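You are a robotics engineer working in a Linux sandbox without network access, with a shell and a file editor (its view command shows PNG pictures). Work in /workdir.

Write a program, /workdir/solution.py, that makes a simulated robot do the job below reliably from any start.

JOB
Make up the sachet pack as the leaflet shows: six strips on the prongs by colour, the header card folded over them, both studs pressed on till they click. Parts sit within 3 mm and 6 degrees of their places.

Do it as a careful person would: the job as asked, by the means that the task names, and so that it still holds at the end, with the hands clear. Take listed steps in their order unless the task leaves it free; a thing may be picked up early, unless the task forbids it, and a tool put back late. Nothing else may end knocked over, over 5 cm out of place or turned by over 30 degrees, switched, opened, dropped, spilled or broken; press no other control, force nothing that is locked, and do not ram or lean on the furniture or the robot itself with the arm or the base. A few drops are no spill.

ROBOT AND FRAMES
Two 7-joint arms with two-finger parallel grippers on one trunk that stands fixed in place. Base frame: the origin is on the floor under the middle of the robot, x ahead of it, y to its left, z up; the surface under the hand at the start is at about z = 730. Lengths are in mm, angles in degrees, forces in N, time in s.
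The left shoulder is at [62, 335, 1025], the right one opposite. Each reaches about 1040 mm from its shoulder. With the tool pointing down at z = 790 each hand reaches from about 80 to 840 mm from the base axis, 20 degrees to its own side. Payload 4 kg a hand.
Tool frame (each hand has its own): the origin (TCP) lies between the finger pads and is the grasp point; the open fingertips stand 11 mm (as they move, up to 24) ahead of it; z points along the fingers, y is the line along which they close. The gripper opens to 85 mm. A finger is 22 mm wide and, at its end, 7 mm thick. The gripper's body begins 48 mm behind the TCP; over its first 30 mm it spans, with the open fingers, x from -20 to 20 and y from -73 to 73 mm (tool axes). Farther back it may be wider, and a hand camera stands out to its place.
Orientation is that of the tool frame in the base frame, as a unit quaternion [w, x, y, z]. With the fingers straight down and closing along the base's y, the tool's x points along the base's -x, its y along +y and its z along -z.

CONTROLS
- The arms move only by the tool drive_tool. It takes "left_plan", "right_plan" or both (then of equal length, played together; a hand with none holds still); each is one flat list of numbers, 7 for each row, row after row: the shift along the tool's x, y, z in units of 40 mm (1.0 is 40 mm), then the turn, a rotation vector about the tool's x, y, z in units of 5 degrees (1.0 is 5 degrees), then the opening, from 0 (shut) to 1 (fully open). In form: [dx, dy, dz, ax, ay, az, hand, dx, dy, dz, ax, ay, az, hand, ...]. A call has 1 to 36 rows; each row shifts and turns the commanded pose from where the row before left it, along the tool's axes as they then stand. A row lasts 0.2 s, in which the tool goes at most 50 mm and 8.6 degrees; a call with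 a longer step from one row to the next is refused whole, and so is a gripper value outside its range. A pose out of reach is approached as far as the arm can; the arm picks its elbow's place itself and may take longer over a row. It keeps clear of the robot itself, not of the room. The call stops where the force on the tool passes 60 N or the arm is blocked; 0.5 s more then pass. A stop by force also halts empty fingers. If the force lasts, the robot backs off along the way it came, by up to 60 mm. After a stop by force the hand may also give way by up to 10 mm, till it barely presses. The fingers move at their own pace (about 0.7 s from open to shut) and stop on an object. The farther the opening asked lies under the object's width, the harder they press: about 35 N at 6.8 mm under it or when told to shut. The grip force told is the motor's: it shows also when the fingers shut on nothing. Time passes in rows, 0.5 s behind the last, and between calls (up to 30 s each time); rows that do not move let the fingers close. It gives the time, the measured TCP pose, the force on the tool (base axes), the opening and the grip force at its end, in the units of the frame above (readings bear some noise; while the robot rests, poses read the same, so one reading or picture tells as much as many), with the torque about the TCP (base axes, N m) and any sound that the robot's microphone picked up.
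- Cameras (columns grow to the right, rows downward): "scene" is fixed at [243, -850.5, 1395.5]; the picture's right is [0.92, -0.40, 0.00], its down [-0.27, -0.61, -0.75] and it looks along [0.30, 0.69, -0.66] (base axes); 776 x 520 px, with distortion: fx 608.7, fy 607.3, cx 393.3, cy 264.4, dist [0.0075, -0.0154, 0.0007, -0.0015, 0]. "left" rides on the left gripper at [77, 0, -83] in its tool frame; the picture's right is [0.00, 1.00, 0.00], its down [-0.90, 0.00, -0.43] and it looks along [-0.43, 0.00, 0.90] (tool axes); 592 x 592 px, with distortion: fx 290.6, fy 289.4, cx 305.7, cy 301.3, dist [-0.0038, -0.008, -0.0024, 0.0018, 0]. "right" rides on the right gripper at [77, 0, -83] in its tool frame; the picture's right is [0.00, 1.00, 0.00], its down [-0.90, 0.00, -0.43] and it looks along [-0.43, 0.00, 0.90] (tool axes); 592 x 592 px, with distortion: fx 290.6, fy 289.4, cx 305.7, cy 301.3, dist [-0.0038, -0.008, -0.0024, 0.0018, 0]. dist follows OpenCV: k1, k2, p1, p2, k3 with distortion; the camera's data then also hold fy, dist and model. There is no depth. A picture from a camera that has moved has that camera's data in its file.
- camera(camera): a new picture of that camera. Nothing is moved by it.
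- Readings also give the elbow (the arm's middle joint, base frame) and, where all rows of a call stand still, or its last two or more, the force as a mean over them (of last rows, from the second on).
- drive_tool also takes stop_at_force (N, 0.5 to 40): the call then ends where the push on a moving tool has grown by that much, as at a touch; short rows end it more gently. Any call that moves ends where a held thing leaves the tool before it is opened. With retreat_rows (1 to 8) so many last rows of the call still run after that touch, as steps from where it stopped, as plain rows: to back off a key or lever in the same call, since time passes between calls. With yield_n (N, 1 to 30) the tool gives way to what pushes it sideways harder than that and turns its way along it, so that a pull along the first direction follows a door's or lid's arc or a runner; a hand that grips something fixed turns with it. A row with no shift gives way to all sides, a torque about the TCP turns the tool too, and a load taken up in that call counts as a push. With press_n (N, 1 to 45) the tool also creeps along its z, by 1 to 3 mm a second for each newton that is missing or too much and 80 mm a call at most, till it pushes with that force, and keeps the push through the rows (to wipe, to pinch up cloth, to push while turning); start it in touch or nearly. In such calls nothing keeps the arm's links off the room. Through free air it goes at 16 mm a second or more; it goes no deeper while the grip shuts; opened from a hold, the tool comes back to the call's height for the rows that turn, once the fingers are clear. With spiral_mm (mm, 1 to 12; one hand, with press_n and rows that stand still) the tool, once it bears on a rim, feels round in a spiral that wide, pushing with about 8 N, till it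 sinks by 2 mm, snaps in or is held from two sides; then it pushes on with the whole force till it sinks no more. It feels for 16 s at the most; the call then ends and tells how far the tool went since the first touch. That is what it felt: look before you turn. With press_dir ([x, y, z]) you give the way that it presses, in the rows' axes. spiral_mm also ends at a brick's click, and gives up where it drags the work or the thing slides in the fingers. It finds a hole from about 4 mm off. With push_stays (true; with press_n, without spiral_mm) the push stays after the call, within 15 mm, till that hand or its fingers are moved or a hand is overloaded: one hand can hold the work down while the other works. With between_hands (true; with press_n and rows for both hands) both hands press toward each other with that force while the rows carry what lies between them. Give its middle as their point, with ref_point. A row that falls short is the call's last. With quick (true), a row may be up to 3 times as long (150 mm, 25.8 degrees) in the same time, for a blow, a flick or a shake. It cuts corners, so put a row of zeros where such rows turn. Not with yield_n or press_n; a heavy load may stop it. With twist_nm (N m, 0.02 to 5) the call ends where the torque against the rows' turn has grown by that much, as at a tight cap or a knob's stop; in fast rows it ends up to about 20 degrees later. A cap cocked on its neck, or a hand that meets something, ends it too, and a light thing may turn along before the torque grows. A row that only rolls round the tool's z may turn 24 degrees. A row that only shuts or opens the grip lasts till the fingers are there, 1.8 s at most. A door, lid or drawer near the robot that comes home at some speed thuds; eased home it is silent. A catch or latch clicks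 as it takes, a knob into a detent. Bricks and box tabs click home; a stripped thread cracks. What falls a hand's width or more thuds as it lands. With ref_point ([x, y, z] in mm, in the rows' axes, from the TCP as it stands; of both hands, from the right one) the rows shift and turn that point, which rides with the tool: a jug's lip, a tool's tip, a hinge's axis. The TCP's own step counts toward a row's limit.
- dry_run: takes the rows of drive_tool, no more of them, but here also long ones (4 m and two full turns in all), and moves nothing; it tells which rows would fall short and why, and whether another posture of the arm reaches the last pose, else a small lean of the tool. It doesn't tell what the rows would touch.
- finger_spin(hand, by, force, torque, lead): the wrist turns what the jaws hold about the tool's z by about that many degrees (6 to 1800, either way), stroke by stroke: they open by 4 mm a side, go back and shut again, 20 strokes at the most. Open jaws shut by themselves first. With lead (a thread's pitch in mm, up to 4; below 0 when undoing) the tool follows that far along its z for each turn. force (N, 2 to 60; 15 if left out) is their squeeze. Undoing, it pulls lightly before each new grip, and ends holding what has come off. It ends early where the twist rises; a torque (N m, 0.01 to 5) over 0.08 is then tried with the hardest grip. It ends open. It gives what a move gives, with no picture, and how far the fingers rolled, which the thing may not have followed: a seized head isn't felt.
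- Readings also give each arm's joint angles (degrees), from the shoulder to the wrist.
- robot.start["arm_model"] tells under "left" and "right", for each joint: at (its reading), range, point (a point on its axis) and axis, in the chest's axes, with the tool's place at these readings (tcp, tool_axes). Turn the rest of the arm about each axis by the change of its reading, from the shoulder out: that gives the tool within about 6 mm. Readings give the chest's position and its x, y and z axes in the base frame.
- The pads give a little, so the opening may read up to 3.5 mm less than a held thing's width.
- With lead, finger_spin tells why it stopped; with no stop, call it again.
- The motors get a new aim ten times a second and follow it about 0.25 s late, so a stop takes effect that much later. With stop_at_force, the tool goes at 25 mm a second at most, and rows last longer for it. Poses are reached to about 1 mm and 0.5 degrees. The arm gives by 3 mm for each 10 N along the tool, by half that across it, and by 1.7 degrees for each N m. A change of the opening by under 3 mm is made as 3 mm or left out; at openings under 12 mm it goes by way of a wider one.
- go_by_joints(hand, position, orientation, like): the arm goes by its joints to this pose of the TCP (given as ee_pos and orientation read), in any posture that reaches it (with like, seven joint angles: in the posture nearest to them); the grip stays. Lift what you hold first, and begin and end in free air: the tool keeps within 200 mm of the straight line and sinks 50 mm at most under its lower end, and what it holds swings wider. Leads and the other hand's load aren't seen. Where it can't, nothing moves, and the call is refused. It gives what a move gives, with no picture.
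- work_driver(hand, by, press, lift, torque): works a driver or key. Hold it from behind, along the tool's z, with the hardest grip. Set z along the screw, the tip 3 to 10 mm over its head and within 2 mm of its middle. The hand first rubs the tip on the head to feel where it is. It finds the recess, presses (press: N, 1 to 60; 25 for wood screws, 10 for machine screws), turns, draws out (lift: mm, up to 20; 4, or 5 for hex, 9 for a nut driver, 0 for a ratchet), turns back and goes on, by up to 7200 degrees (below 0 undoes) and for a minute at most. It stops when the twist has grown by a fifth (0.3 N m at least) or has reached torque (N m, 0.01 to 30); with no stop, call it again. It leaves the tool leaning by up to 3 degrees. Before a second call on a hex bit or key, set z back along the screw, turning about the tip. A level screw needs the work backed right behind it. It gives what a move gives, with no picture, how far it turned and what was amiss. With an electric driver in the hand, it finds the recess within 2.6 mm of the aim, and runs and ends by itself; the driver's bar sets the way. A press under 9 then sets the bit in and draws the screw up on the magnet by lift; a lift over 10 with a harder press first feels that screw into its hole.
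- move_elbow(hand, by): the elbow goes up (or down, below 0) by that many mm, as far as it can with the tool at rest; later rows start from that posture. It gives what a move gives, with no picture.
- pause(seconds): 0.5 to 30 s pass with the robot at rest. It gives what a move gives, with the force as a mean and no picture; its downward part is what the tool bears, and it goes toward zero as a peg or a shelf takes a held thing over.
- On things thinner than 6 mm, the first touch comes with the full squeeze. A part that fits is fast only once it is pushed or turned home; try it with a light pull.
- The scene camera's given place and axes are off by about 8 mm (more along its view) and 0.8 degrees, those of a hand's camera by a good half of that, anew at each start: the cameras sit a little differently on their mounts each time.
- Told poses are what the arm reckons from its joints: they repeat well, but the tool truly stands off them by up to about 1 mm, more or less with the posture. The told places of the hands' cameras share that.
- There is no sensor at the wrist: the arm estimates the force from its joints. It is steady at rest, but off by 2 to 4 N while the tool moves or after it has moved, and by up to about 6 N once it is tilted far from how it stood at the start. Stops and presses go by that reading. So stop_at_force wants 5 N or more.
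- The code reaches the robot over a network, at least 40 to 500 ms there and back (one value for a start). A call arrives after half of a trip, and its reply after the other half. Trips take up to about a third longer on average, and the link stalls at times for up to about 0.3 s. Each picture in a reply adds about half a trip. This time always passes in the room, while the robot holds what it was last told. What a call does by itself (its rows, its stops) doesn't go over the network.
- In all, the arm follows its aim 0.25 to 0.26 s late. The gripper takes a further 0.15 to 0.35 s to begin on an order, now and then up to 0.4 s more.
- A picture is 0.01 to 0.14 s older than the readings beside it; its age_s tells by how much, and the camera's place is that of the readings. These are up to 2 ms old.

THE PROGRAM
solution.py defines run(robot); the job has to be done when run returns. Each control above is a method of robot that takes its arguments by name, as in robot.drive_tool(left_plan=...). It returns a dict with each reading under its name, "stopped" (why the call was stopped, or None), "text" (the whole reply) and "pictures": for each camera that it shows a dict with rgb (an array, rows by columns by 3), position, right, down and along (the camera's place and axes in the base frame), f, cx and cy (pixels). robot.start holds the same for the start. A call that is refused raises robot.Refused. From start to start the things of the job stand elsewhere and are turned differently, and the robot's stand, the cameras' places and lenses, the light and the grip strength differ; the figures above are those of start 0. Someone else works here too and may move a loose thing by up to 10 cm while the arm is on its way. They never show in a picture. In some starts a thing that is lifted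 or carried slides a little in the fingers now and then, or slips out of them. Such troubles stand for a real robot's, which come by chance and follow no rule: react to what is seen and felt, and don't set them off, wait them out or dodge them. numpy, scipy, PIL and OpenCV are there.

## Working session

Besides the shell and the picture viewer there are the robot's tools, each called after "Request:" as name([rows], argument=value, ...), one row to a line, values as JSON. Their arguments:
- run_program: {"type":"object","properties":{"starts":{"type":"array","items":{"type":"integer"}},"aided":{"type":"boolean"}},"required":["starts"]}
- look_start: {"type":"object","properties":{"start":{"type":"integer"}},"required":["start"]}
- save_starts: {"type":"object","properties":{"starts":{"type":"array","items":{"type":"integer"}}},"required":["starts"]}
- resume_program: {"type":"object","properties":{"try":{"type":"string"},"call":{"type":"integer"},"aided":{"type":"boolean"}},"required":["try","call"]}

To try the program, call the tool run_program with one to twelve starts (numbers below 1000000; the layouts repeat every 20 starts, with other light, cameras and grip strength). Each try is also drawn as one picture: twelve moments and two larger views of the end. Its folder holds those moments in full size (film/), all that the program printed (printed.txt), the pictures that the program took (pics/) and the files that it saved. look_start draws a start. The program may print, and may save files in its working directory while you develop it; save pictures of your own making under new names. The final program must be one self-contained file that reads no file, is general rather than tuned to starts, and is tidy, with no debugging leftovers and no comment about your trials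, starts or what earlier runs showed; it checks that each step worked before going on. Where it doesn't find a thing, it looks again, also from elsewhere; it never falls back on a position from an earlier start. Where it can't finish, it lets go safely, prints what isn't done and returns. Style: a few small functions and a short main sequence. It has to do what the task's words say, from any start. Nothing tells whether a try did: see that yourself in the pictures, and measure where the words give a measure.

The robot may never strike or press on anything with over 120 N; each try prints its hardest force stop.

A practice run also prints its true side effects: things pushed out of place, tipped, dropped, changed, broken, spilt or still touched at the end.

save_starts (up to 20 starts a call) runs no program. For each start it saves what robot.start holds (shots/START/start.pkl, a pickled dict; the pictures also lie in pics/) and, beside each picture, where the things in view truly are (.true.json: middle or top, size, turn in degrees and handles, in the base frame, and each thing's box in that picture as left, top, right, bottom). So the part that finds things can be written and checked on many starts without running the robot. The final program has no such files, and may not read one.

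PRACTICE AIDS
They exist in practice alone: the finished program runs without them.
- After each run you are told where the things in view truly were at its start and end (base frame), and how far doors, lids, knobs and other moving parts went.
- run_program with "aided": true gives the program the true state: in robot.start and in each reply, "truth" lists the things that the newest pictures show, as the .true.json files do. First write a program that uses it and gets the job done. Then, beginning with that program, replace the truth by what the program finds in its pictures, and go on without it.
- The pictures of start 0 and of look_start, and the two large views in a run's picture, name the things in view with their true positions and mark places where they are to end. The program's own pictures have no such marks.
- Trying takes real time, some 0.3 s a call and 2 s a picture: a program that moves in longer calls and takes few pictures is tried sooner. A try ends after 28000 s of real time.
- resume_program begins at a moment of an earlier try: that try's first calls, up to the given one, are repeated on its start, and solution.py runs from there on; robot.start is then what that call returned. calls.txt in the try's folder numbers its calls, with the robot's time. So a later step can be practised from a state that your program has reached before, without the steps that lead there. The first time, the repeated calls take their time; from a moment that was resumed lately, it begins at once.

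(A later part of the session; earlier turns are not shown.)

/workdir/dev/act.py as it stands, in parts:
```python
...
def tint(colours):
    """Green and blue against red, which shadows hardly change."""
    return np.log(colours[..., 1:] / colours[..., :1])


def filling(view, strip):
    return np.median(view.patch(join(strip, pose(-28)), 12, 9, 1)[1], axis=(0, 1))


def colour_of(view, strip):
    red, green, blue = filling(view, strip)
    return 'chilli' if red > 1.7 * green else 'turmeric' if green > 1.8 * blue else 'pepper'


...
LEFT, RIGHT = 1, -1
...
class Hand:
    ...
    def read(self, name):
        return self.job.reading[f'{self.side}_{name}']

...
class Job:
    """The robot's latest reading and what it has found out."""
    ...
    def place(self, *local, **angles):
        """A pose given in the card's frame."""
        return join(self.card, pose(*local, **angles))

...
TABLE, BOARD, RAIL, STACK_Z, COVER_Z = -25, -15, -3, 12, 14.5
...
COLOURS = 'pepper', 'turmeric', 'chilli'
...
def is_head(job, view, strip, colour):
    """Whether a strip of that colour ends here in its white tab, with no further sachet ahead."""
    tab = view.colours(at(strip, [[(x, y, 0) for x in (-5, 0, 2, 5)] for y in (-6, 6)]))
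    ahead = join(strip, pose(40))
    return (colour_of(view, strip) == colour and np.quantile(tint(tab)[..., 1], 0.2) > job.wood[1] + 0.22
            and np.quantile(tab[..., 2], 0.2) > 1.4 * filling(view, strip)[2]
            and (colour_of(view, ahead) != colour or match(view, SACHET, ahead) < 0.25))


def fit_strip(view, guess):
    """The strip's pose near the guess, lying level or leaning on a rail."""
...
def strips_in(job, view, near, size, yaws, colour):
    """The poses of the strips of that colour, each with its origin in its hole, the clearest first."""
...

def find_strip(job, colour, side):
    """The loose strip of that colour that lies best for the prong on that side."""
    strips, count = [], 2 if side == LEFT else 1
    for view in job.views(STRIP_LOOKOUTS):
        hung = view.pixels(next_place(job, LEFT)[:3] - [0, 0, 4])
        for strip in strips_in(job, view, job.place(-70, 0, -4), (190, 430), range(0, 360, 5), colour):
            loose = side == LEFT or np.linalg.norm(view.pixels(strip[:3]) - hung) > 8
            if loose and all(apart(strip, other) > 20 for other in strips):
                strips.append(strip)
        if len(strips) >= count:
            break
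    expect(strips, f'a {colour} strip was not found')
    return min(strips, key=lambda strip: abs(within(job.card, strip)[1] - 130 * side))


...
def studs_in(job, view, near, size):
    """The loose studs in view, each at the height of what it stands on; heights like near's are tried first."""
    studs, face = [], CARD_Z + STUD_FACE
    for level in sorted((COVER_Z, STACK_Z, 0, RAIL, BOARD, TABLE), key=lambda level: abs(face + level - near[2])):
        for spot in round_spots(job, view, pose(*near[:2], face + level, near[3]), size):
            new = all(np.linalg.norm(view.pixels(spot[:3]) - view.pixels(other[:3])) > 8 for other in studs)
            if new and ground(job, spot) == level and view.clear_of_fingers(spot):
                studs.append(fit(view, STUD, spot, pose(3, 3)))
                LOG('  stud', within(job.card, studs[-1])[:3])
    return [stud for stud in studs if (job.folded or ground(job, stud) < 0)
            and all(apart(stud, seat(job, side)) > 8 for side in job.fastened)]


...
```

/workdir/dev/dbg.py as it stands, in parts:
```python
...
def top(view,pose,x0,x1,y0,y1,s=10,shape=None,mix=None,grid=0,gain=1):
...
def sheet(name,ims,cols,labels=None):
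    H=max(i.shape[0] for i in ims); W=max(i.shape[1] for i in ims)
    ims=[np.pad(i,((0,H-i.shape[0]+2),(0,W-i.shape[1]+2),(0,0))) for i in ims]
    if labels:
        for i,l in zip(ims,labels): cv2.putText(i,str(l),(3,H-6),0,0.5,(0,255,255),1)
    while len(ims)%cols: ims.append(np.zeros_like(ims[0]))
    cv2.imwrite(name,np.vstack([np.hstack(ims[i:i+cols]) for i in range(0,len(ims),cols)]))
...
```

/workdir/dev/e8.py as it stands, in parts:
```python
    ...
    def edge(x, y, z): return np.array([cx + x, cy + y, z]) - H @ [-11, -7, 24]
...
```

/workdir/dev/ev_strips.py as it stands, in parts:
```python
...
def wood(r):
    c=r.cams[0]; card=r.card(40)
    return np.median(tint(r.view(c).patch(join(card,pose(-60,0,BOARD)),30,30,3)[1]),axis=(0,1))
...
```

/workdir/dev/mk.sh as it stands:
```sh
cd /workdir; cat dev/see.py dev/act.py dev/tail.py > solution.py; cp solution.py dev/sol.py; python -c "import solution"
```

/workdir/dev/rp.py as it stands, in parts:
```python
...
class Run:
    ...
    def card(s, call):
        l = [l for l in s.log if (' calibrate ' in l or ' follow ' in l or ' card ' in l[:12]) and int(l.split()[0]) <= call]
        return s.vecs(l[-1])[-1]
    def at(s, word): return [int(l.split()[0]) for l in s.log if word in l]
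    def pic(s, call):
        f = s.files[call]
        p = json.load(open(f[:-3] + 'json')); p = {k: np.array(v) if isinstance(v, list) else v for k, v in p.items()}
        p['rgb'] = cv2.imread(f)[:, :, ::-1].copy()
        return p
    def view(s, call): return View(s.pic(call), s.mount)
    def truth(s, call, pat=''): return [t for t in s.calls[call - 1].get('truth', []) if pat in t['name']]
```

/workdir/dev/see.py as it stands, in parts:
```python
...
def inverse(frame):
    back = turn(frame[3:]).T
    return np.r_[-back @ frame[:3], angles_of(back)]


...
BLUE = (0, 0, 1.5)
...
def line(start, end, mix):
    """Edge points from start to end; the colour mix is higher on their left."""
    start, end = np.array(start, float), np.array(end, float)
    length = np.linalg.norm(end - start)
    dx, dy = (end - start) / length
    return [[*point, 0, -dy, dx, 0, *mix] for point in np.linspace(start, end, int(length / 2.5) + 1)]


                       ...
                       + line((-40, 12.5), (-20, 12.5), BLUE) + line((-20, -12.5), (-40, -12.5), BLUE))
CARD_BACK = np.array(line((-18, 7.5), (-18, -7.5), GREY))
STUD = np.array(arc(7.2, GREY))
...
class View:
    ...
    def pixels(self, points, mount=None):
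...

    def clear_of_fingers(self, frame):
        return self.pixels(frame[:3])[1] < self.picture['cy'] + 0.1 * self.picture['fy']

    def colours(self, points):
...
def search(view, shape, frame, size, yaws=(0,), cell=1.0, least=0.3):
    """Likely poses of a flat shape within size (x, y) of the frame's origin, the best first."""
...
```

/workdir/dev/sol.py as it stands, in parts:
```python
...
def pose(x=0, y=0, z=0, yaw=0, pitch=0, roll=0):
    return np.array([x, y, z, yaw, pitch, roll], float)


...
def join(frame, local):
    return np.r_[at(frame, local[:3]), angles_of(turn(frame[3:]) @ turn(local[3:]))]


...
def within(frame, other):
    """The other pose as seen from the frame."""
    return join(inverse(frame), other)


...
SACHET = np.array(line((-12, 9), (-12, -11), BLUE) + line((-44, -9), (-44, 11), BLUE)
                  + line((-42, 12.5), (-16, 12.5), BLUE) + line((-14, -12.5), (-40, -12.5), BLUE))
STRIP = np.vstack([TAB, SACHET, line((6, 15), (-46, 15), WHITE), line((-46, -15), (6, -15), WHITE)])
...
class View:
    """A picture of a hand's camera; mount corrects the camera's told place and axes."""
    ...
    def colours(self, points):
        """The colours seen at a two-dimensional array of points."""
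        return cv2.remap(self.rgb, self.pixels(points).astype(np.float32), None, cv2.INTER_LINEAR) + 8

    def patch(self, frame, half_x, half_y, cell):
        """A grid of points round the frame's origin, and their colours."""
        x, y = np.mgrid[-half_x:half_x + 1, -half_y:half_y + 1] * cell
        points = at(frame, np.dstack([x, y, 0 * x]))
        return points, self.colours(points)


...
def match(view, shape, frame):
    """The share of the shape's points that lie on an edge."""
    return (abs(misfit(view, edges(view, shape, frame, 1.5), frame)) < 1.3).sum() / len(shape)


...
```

View /workdir/v/a.png

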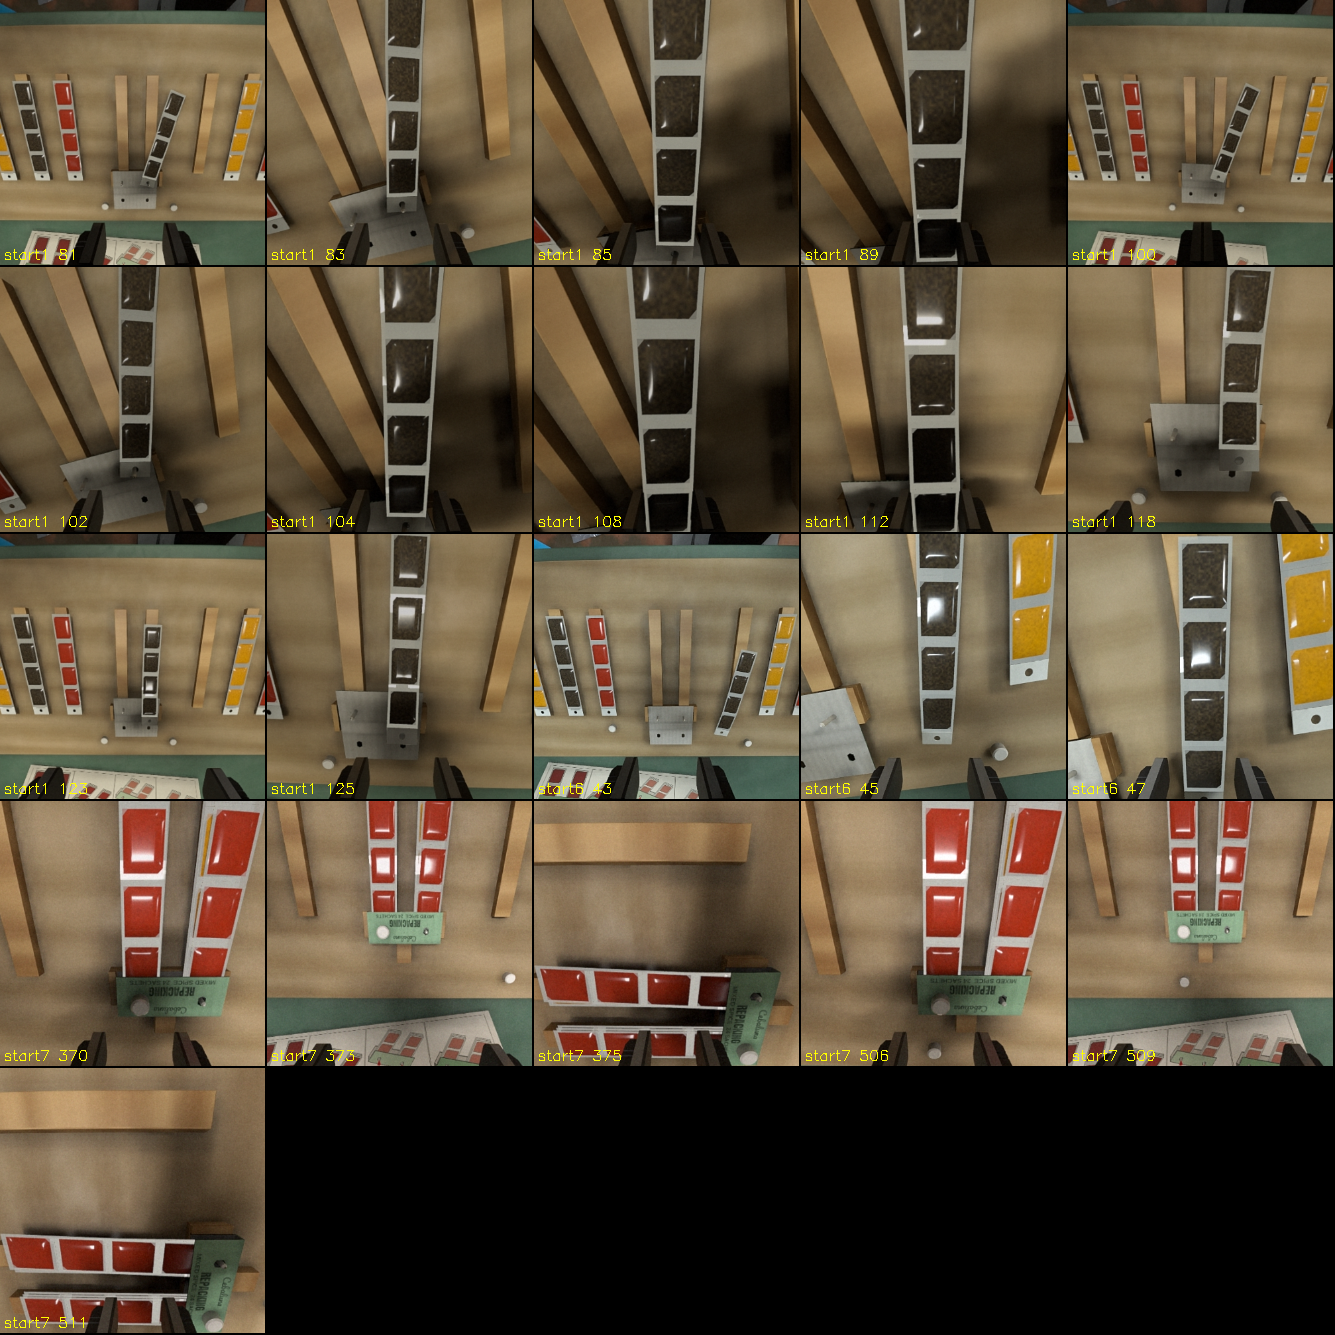

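```bash
cd /workdir; cat > dev/drops.py <<'E'
import sys; sys.path.insert(0,'/workdir/dev')
from rp import *
ims=[];lab=[]
for s in sys.argv[1:]:
    r=Run(s)
    for call in r.at('left the tool'):
        if r.calls[call-1]['right_opening']<24: continue
        c=[c for c in r.cams if c>call][:1]
        if not c: continue
        v=r.view(c[0]); card=r.card(call)
        h=within(card,pose(*r.calls[call-1]['right_ee_pos']))[:3]
        y=np.clip(h[1],-170,170)
        ims.append(top(v,join(card,pose(0,y,-4)),-220,100,-130,130,s=0.62)); lab.append('%s.%s %d'%(s[1:3],s[9:],call))
sheet('v/a.png',ims,8,lab)
E
python dev/drops.py 016_start{0,3,4,9} 013_start21 015_start28 015_start42 018_start42 018_start21
```

```text
(no output)
```

View /workdir/v/a.png

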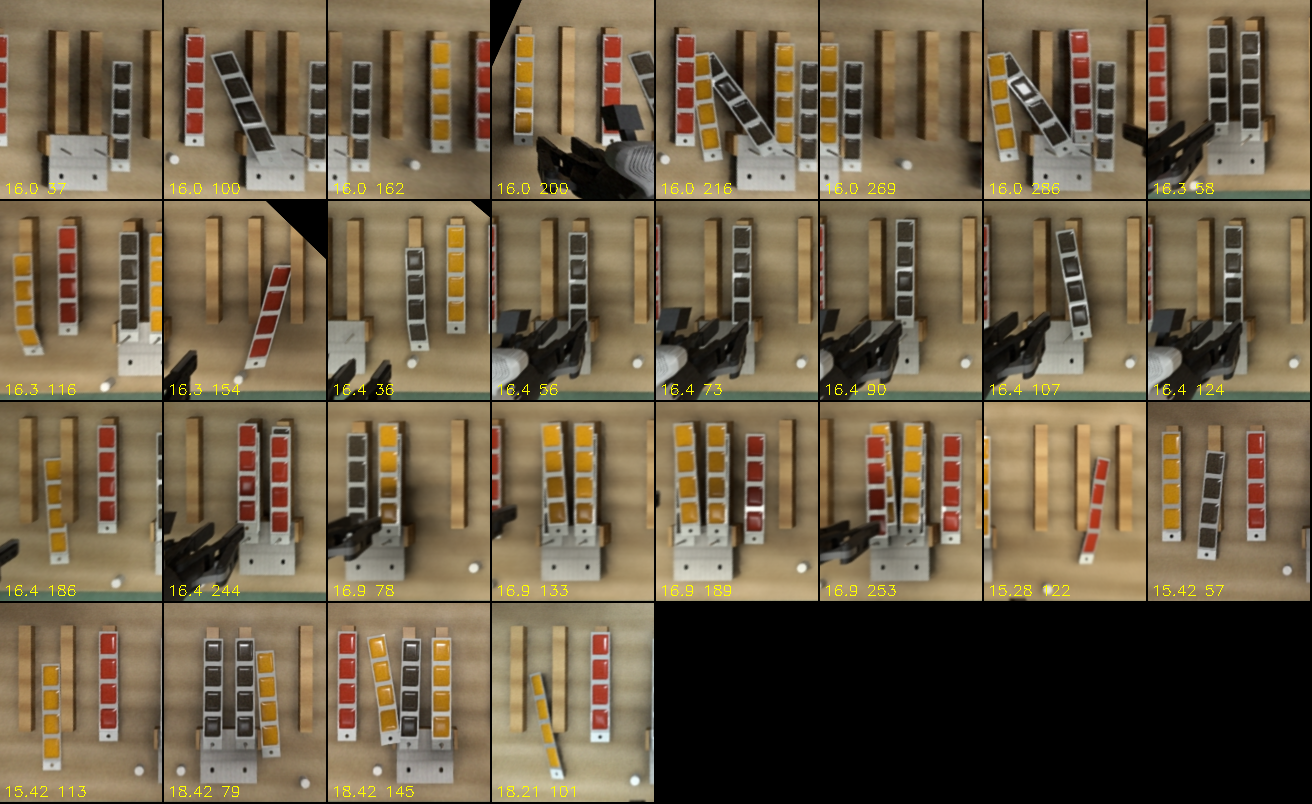

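```bash
cd /workdir; cat >> dev/rp.py <<'E'
def mkjob(r, call, hung=(0, 0), folded=False):
    class R: start = {}
    j = Job(R); j.mount, j.card = r.mount, r.card(call); j.hung = {LEFT: hung[0], RIGHT: hung[1]}; j.folded = folded
    v = View(r.pic(r.cams[0]), pose())
    j.wood = np.median(tint(v.patch(j.place(-60, 0, BOARD), 30, 30, 3)[1]), axis=(0, 1))
    return j
E
cat > /tmp/a.py <<'E'
import sys; sys.path.insert(0,'/workdir/dev')
from rp import *
r=Run('019_start6'); j=mkjob(r,47); v=r.view(47)
s=join(j.card,pose(45.4,110.7,-11.5,-9.81,13.84,-0.66))
f=fit_strip(v,s); print(within(j.card,f),match(v,STRIP,f),is_head(j,v,s,'pepper'),is_head(j,v,f,'pepper'))
tab=v.colours(at(f, [[(x, y, 0) for x in (-5, 0, 2, 5)] for y in (-6, 6)])); print(tab.mean((0,1)),tint(tab)[...,1],j.wood,filling(v,f), colour_of(v,join(f,pose(40))),match(v,SACHET,join(f,pose(40))))
ims=[r.pic(47)['rgb'][150:,100:500,::-1].copy()]
lab=['47']
for name,call,col in (('017_start0',97,'turmeric'),('017_start9',59,'pepper'),('019_start2',59,'pepper'),('019_start5',36,'pepper'),('019_start8',37,'pepper')):
    r=Run(name); j=mkjob(r,call)
    cs=[c for c in r.cams if c>call][:8]
    for c in (cs[0],cs[1],cs[2]):
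        v=r.view(c)
        pts,cl=v.patch(j.place(-70,0,0),80,165,2)
        t=tint(cl)-j.wood; b=cl.mean(2)/np.median(cl.mean(2))
        im=np.clip(cl-8,0,255).astype(np.uint8)[:,:,::-1].copy()
        im[b<0.4]=(255,0,0); im[(t[...,1]<-0.45)&(t[...,0]>-0.35)]=(0,255,0); im[t[...,0]<-0.45]=(255,0,255)
        ims.append(cv2.resize(im,None,fx=1.3,fy=1.3)); lab.append('%s %d'%(name,c))
cv2.imwrite('v/b.png',ims[0])
sheet('v/a.png',ims[1:],3,lab[1:])
E
python /tmp/a.py
```

```text
[ 44.61 110.79 -11.56  -9.86  13.49  -0.74] 1.0 False False
[104.9  106.44  97.98] [[-0.16 -0.16 -0.15 -0.13]
 [-0.01 -0.02 -0.02 -0.03]] [-0.1  -0.33] [56.72 52.53 43.88] pepper 0.0
```

View /workdir/v/a.png

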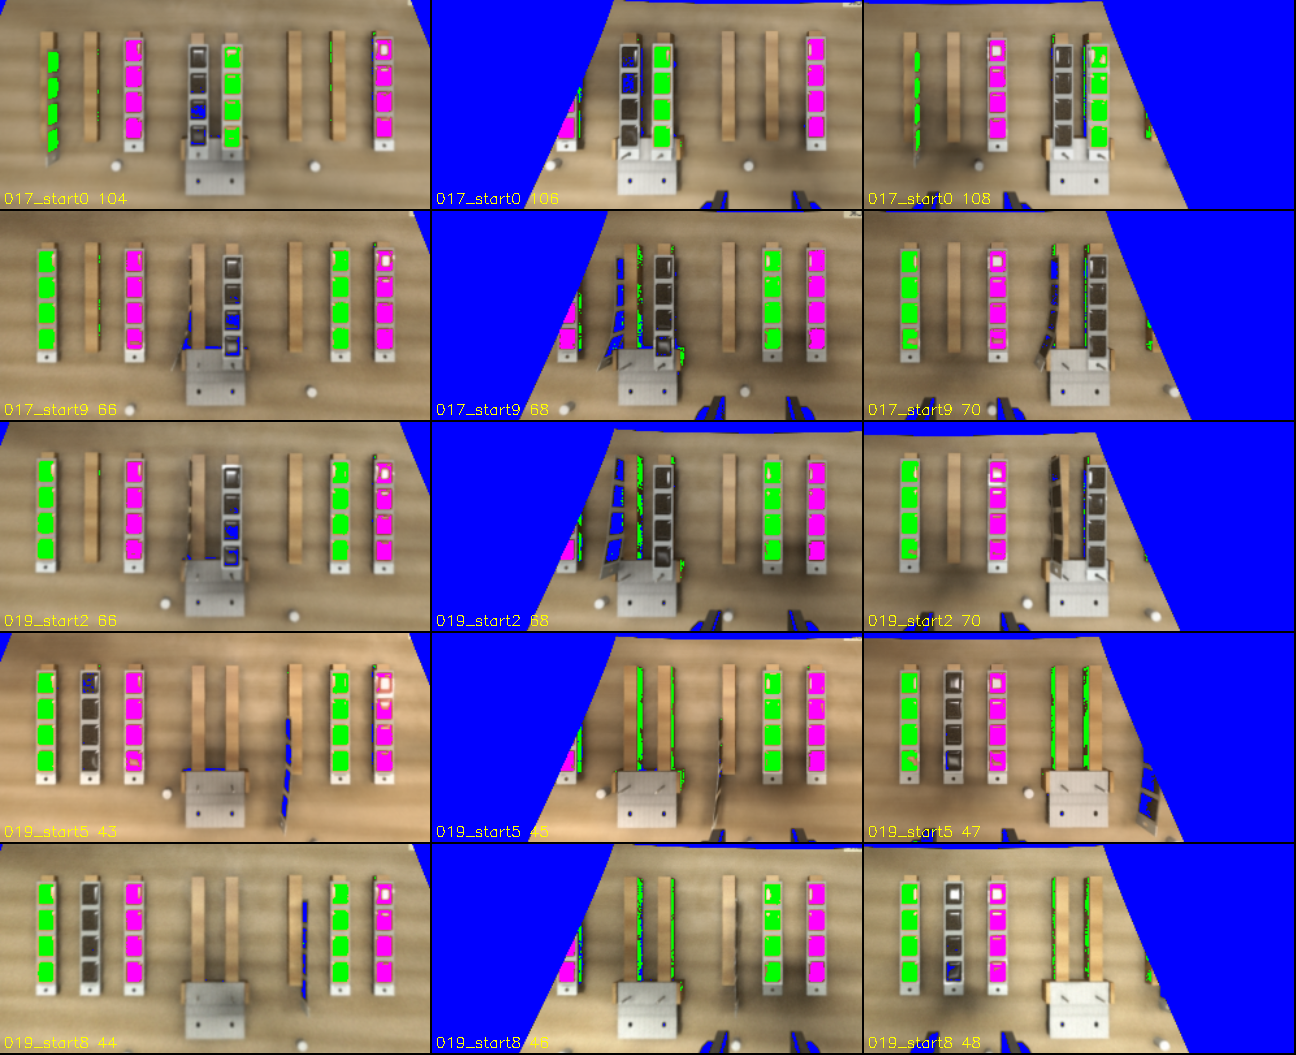

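```bash
cd /workdir; cat > /tmp/a.py <<'E'
import sys; sys.path.insert(0,'/workdir/dev')
from rp import *
import glob,os
for d in sorted(glob.glob('runs/01[5-9]_*')):
    r=Run(os.path.basename(d)); c=r.cams[8] if '015' not in d and '016' not in d else None
    if c is None: continue
    j=mkjob(r,c); v=r.view(c)
    b0=np.median(v.patch(j.place(-70,0,0),80,165,2)[1].mean(2))
    o=[d[5:],j.wood]
    for y in (125,193,261):
        f=filling(v,j.place(-6,y,1)); o.append(np.r_[tint(f)-j.wood,f.mean()/b0])
    cl=v.patch(j.place(-100,0,0),35,25,2)[1]
    cs=[k for k in r.cams if k>c][:60]
    print(*o)
E
python /tmp/a.py
```

```text
017_start0 [-0.13 -0.38] [0.01 0.04 0.46] [-0.18 -1.5   1.03] [-0.89 -1.07  0.71]
017_start3 [-0.11 -0.34] [0.   0.01 0.43] [-0.2  -1.65  0.96] [-0.93 -1.18  0.62]
017_start4 [-0.09 -0.3 ] [-0.01 -0.    0.43] [-0.2  -1.59  0.92] [-0.9  -1.12  0.64]
017_start9 [-0.15 -0.41] [-0.    0.01  0.42] [-0.2  -1.64  0.97] [-0.94 -1.17  0.63]
018_start21 [-0.06 -0.25] [-0.    0.01  0.43] [-0.21 -1.56  0.97] [-0.92 -1.14  0.64]
018_start28 [-0.15 -0.46] [-0.01  0.02  0.43] [-0.19 -1.68  0.96] [-0.92 -1.17  0.64]
018_start42 [-0.14 -0.37] [0.   0.01 0.43] [-0.2  -1.65  0.99] [-0.94 -1.2   0.65]
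018_start50 [-0.13 -0.4 ] [-0.    0.01  0.42] [-0.19 -1.63  0.93] [-0.92 -1.15  0.61]
019_start1 [-0.16 -0.47] [-0.01 -0.01  0.42] [-0.2 -1.8  1. ] [-0.95 -1.23  0.65]
019_start2 [-0.13 -0.36] [-0.    0.01  0.43] [-0.2  -1.63  0.97] [-0.93 -1.16  0.63]
019_start5 [-0.18 -0.47] [-0.01 -0.    0.41] [-0.2  -1.66  0.94] [-0.91 -1.15  0.63]
019_start6 [-0.1  -0.33] [-0.01  0.    0.43] [-0.2  -1.69  0.93] [-0.93 -1.19  0.6 ]
019_start7 [-0.16 -0.42] [0.   0.01 0.43] [-0.2  -1.68  0.99] [-0.93 -1.18  0.65]
019_start8 [-0.11 -0.37] [-0.    0.03  0.44] [-0.19 -1.56  0.97] [-0.92 -1.14  0.65]
```

```bash
cd /workdir; python - <<'E'
s=open('dev/see.py').read()
s=s.replace('''    def clear_of_fingers(self, frame):
        return self.pixels(frame[:3])[1] < self.picture['cy'] + 0.1 * self.picture['fy']
''','''    def clear_of_fingers(self, points):
        return self.pixels(points)[..., 1] < self.picture['cy'] + 0.1 * self.picture['fy']
''')
open('dev/see.py','w').write(s)
s=open('dev/act.py').read()
s=s.replace("view.clear_of_fingers(spot)","view.clear_of_fingers(spot[:3])")
s=s.replace("> job.wood[1] + 0.22","> job.wood[1] + 0.15")
s=s.replace('''def find_strip(''','''def sachet_rows(job, view, colour, known):
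    """Rows of sachets of that colour that belong to no known strip, each as its area and the pose of its middle."""
    points, colours = view.patch(job.place(-60), 80, 170, 2)
    (green, blue), light = cv2.split(tint(colours) - job.wood), colours.mean(2)
    mask = {'pepper': (blue > -0.15) & (light < 0.5 * np.median(light[light > 9])),
            'turmeric': (blue < -0.9) & (green > -0.45), 'chilli': green < -0.55}[colour]
    mask &= (light > 9) & view.clear_of_fingers(points)
    for strip in known:
        mask &= (abs(at(inverse(strip), points)[..., :2] - (-80, 0)) > (95, 20)).any(2)
    mask = cv2.morphologyEx(np.uint8(mask), cv2.MORPH_OPEN, np.ones((3, 3)))
    count, labels = cv2.connectedComponents(cv2.dilate(mask, np.ones((11, 3))))
    for row in (points[labels * mask == label] for label in range(1, count)):
        spreads, axes = np.linalg.eigh(np.cov(row[:, :2].T))
        if spreads[1] > 25 ** 2 and spreads[0] < 12 ** 2:
            yield len(row), pose(*row.mean(0), np.degrees(np.arctan(axes[1, 1] / (axes[0, 1] or 1e-9))))


def find_strip(''')
open('dev/act.py','w').write(s)
E
sh dev/mk.sh; cat > /tmp/a.py <<'E'
import sys; sys.path.insert(0,'/workdir/dev')
from rp import *
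import time
for name,call,col,hung in (('017_start0',97,'turmeric',(2,1)),('017_start9',59,'pepper',(1,0)),('019_start2',59,'pepper',(1,0)),('019_start5',36,'pepper',(0,0)),('019_start8',37,'pepper',(0,0))):
    r=Run(name); j=mkjob(r,call,hung)
    cs=[c for c in r.cams if c>call][:8]
    print(name,[(t['name'],within(j.card,pose(*t['centre']))[:3]) for t in r.truth(cs[0]) if col in t['name'] and 'third' in t['name']])
    for col2 in COLOURS:
      known=[]
      for c in cs[:1]: known+=strips_in(j,r.view(c),j.place(-70,0,-4),(190,430),range(0,360,5),col2)
      print('  ',col2,len(known),[(c,a,within(j.card,p)[[0,1,3]].round().tolist()) for c in cs for a,p in sachet_rows(j,r.view(c),col2,known)])
E
python /tmp/a.py
```

```text
017_start0 [('third sachet of the first turmeric strip', array([-102.78,   27.24,    6.  ]))]
   pepper 1 []
   turmeric 1 [(104, 314, [-78.0, -250.0, -0.0]), (112, 389, [-78.0, -250.0, 0.0]), (119, 258, [-103.0, -250.0, -1.0])]
   chilli 2 []
017_start9 [('third sachet of the first pepper strip', array([-104.2 ,   27.55,    2.  ])), ('third sachet of the other pepper strip', array([-102.08,  -37.45,    0.  ]))]
   pepper 1 [(79, 283, [-64.0, -40.0, -8.0])]
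   turmeric 2 []
   chilli 2 []
019_start2 [('third sachet of the other pepper strip', array([-116.93,  -36.58,    6.  ])), ('third sachet of the first pepper strip', array([-105.73,   26.38,    2.  ]))]
   pepper 1 [(70, 316, [-89.0, -34.0, 2.0])]
   turmeric 2 []
   chilli 2 []
019_start5 [('third sachet of the first pepper strip', array([-44.  , 113.38,   0.  ]))]
   pepper 1 [(43, 118, [-44.0, 112.0, -1.0]), (49, 400, [-13.0, 100.0, -6.0]), (51, 386, [-28.0, 112.0, -3.0])]
   turmeric 2 []
   chilli 2 []
019_start8 [('third sachet of the first pepper strip', array([-85.24, 136.69,   0.  ]))]
   pepper 1 []
   turmeric 2 []
   chilli 2 []
```

```bash
cd /workdir; cat > /tmp/b.py <<'E'
import sys; sys.path.insert(0,'/workdir/dev')
from rp import *
ims=[];lab=[]
for name,call,y in (('019_start8',37,130),('017_start9',59,-30),('019_start2',59,-30)):
    r=Run(name); j=mkjob(r,call)
    cs=[c for c in r.cams if c>call][:8]
    for mode in (0,1):
      for c in cs:
        v=r.view(c)
        ref=v.patch(j.place(-60),80,170,2)[1].mean(2); b0=np.median(ref[ref>9])
        pts,cl=v.patch(j.place(-70,y,0),130,80,1)
        t=tint(cl)-j.wood; b=cl.mean(2)/b0
        im=np.clip(cl-8,0,255).astype(np.uint8)[:,:,::-1].copy()
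        if mode:
            im[(b<0.6)&(t[...,1]>-0.15)]=(0,255,255); im[(b<0.5)&(t[...,1]>-0.15)]=(255,0,0)
        ims.append(im); lab.append('%d'%(c))
sheet('v/a.png',ims,8,lab)
E
python /tmp/b.py
```

```text
(no output)
```

View /workdir/v/a.png

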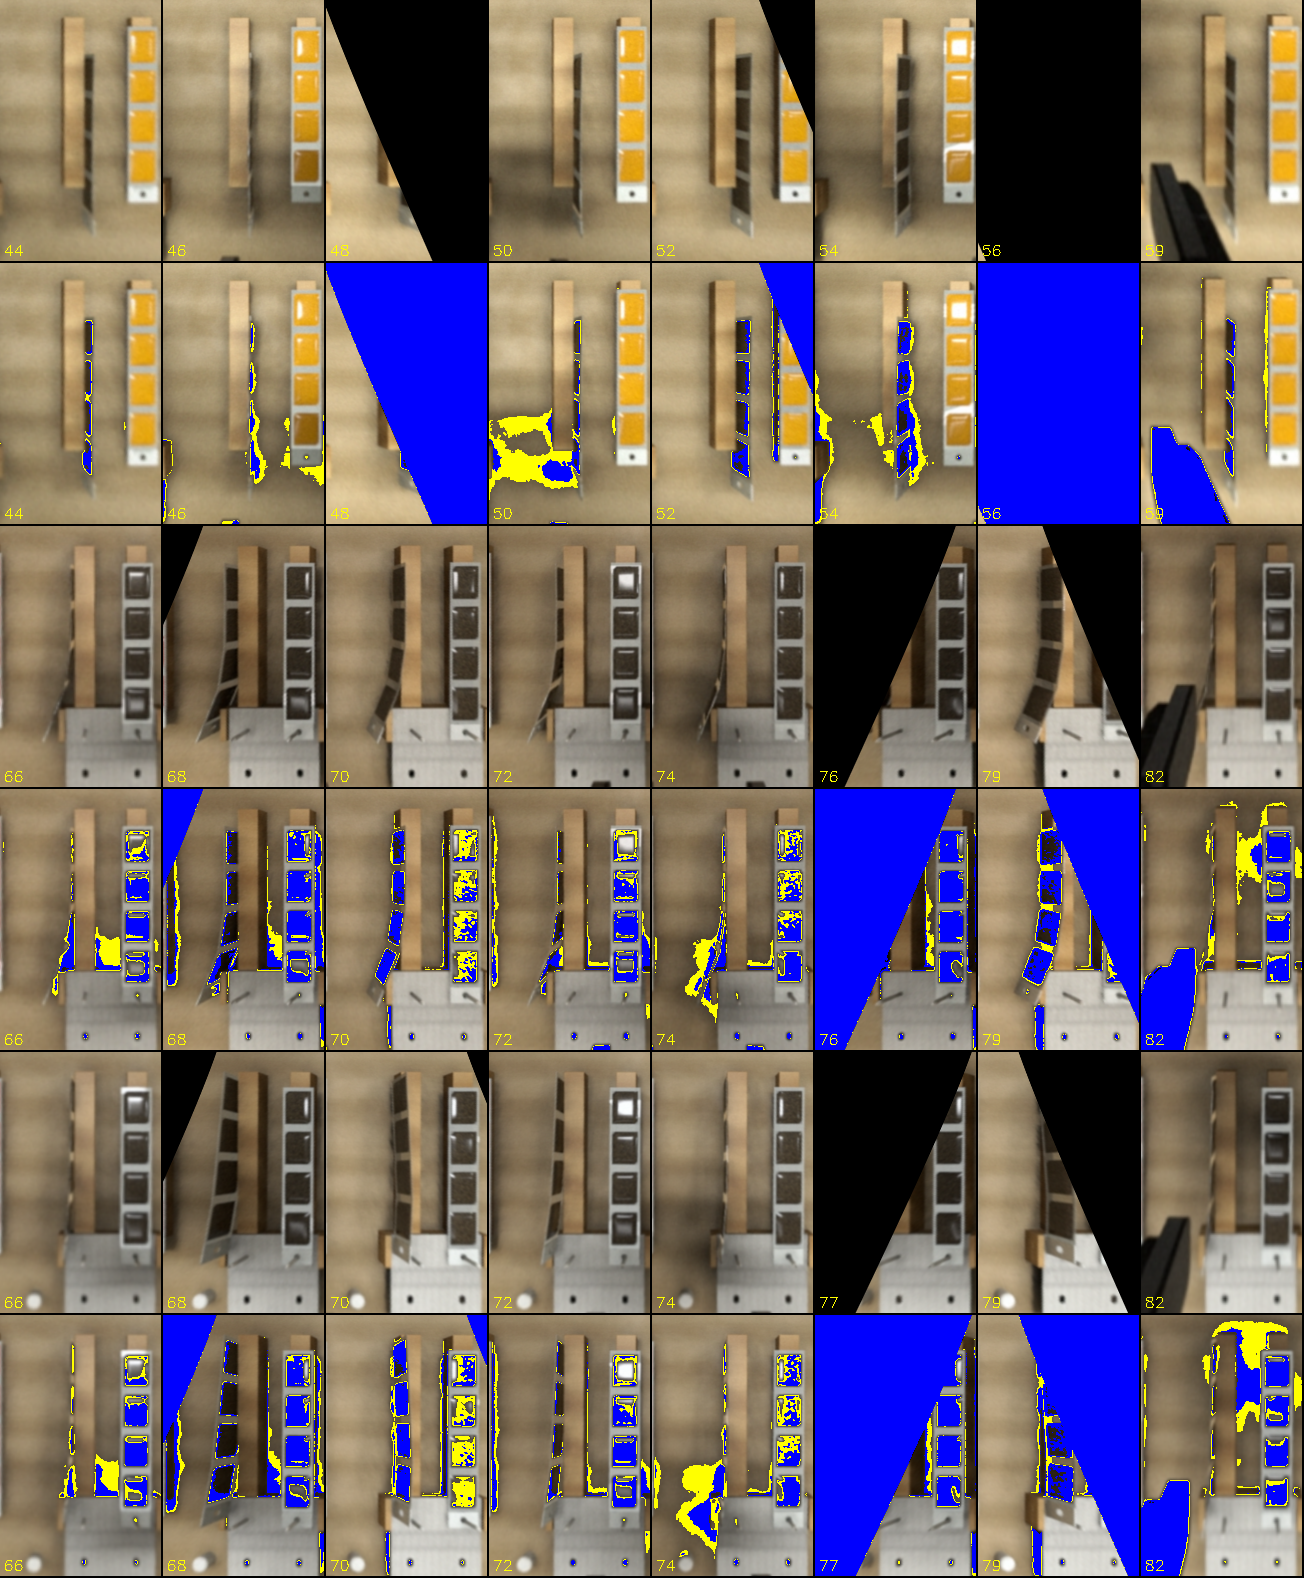

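```bash
cd /workdir; python - <<'E'
s=open('dev/see.py').read()
s=s.replace('''CARD_BACK = ''','''SEALS = np.array([point for x in (-40, 0, 40)
                  for point in line((x - 4, 2), (x - 4, -2), BLUE) + line((x + 4, -2), (x + 4, 2), BLUE)])
CARD_BACK = ''')
open('dev/see.py','w').write(s)
s=open('dev/act.py').read()
s=s.replace('''def filling(view, strip):
    return np.median(view.patch(join(strip, pose(-28)), 12, 9, 1)[1], axis=(0, 1))


def colour_of(view, strip):
    red, green, blue = filling(view, strip)
''','''def filling(view, strip, half_width=9):
    return np.median(view.patch(join(strip, pose(-28)), 12, half_width, 1)[1], axis=(0, 1))


def colour_of(view, strip, half_width=9):
    red, green, blue = filling(view, strip, half_width)
''')
a=s.index('def sachet_rows('); b=s.index('def find_strip(')
s=s[:a]+'''def strays_in(job, view, colour, known):
    """The middles of further strips of that colour, told by their seals, which show even when they stand on edge."""
    for middle in search(view, SEALS, job.place(-70), (100, 330), range(-40, 41, 5), cell=2, least=0.7):
        if (all(colour_of(view, join(middle, pose(x)), 1) == colour for x in (8, 48))
                and all(abs(within(strip, middle)[1]) > 16 for strip in known)):
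            yield middle


'''+s[b:]
open('dev/act.py','w').write(s)
E
sh dev/mk.sh; cat > /tmp/a.py <<'E'
import sys; sys.path.insert(0,'/workdir/dev')
from rp import *
import time
for name,call,col,hung in (('017_start0',97,'turmeric',(2,1)),('017_start9',59,'pepper',(1,0)),('019_start2',59,'pepper',(1,0)),('019_start5',36,'pepper',(0,0)),('019_start8',37,'pepper',(0,0))):
    r=Run(name); j=mkjob(r,call,hung)
    cs=[c for c in r.cams if c>call][:8]
    print(name,col)
    for col2 in COLOURS:
      known=[]
      for c in cs[:1]: known+=strips_in(j,r.view(c),j.place(-70,0,-4),(190,430),range(0,360,5),col2)
      t=time.time()
      print('  ',col2,len(known),[(c,within(j.card,p)[[0,1,3]].round().astype(int).tolist()) for c in cs for p in strays_in(j,r.view(c),col2,known)],round(time.time()-t,1))
E
python /tmp/a.py
```

```text
017_start0 turmeric
   pepper 1 [] 0.2
   turmeric 1 [(104, [-76, -248, 0]), (104, [-116, -248, 5]), (104, [-36, -248, 0]), (108, [-76, -248, 0]), (112, [-76, -250, 0]), (112, [-116, -250, 5]), (112, [-36, -250, 0]), (119, [-74, -252, 0]), (119, [-116, -248, 0])] 0.2
   chilli 2 [] 0.2
017_start9 pepper
   pepper 1 [(68, [-82, -42, -5]), (68, [-122, -40, -5]), (70, [-82, -40, -5]), (70, [-122, -38, 0]), (79, [-82, -40, -10]), (79, [-44, -50, -10]), (79, [-122, -38, -5])] 0.2
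   turmeric 2 [] 0.2
   chilli 2 [] 0.2
019_start2 pepper
   pepper 1 [(68, [-96, -42, -5]), (68, [-54, -46, -10]), (68, [-136, -40, 0]), (70, [-96, -36, 0]), (70, [-54, -36, 0]), (72, [-96, -40, 0]), (72, [-56, -42, -5]), (77, [-170, 252, 15]), (79, [-56, -36, 0]), (82, [-20, -96, 30])] 0.2
   turmeric 2 [] 0.2
   chilli 2 [] 0.2
019_start5 pepper
   pepper 1 [(43, [-134, 258, 15]), (47, [14, 104, -5]), (51, [-22, 114, -5]), (51, [-64, 112, 0]), (53, [-62, 112, 0]), (53, [-22, 110, -5])] 0.2
   turmeric 2 [] 0.2
   chilli 2 [] 0.2
019_start8 pepper
   pepper 1 [(52, [-66, 140, 0]), (52, [-106, 140, 0]), (54, [-66, 138, 0]), (54, [-106, 138, 0])] 0.2
   turmeric 2 [] 0.2
   chilli 2 [] 0.2
```

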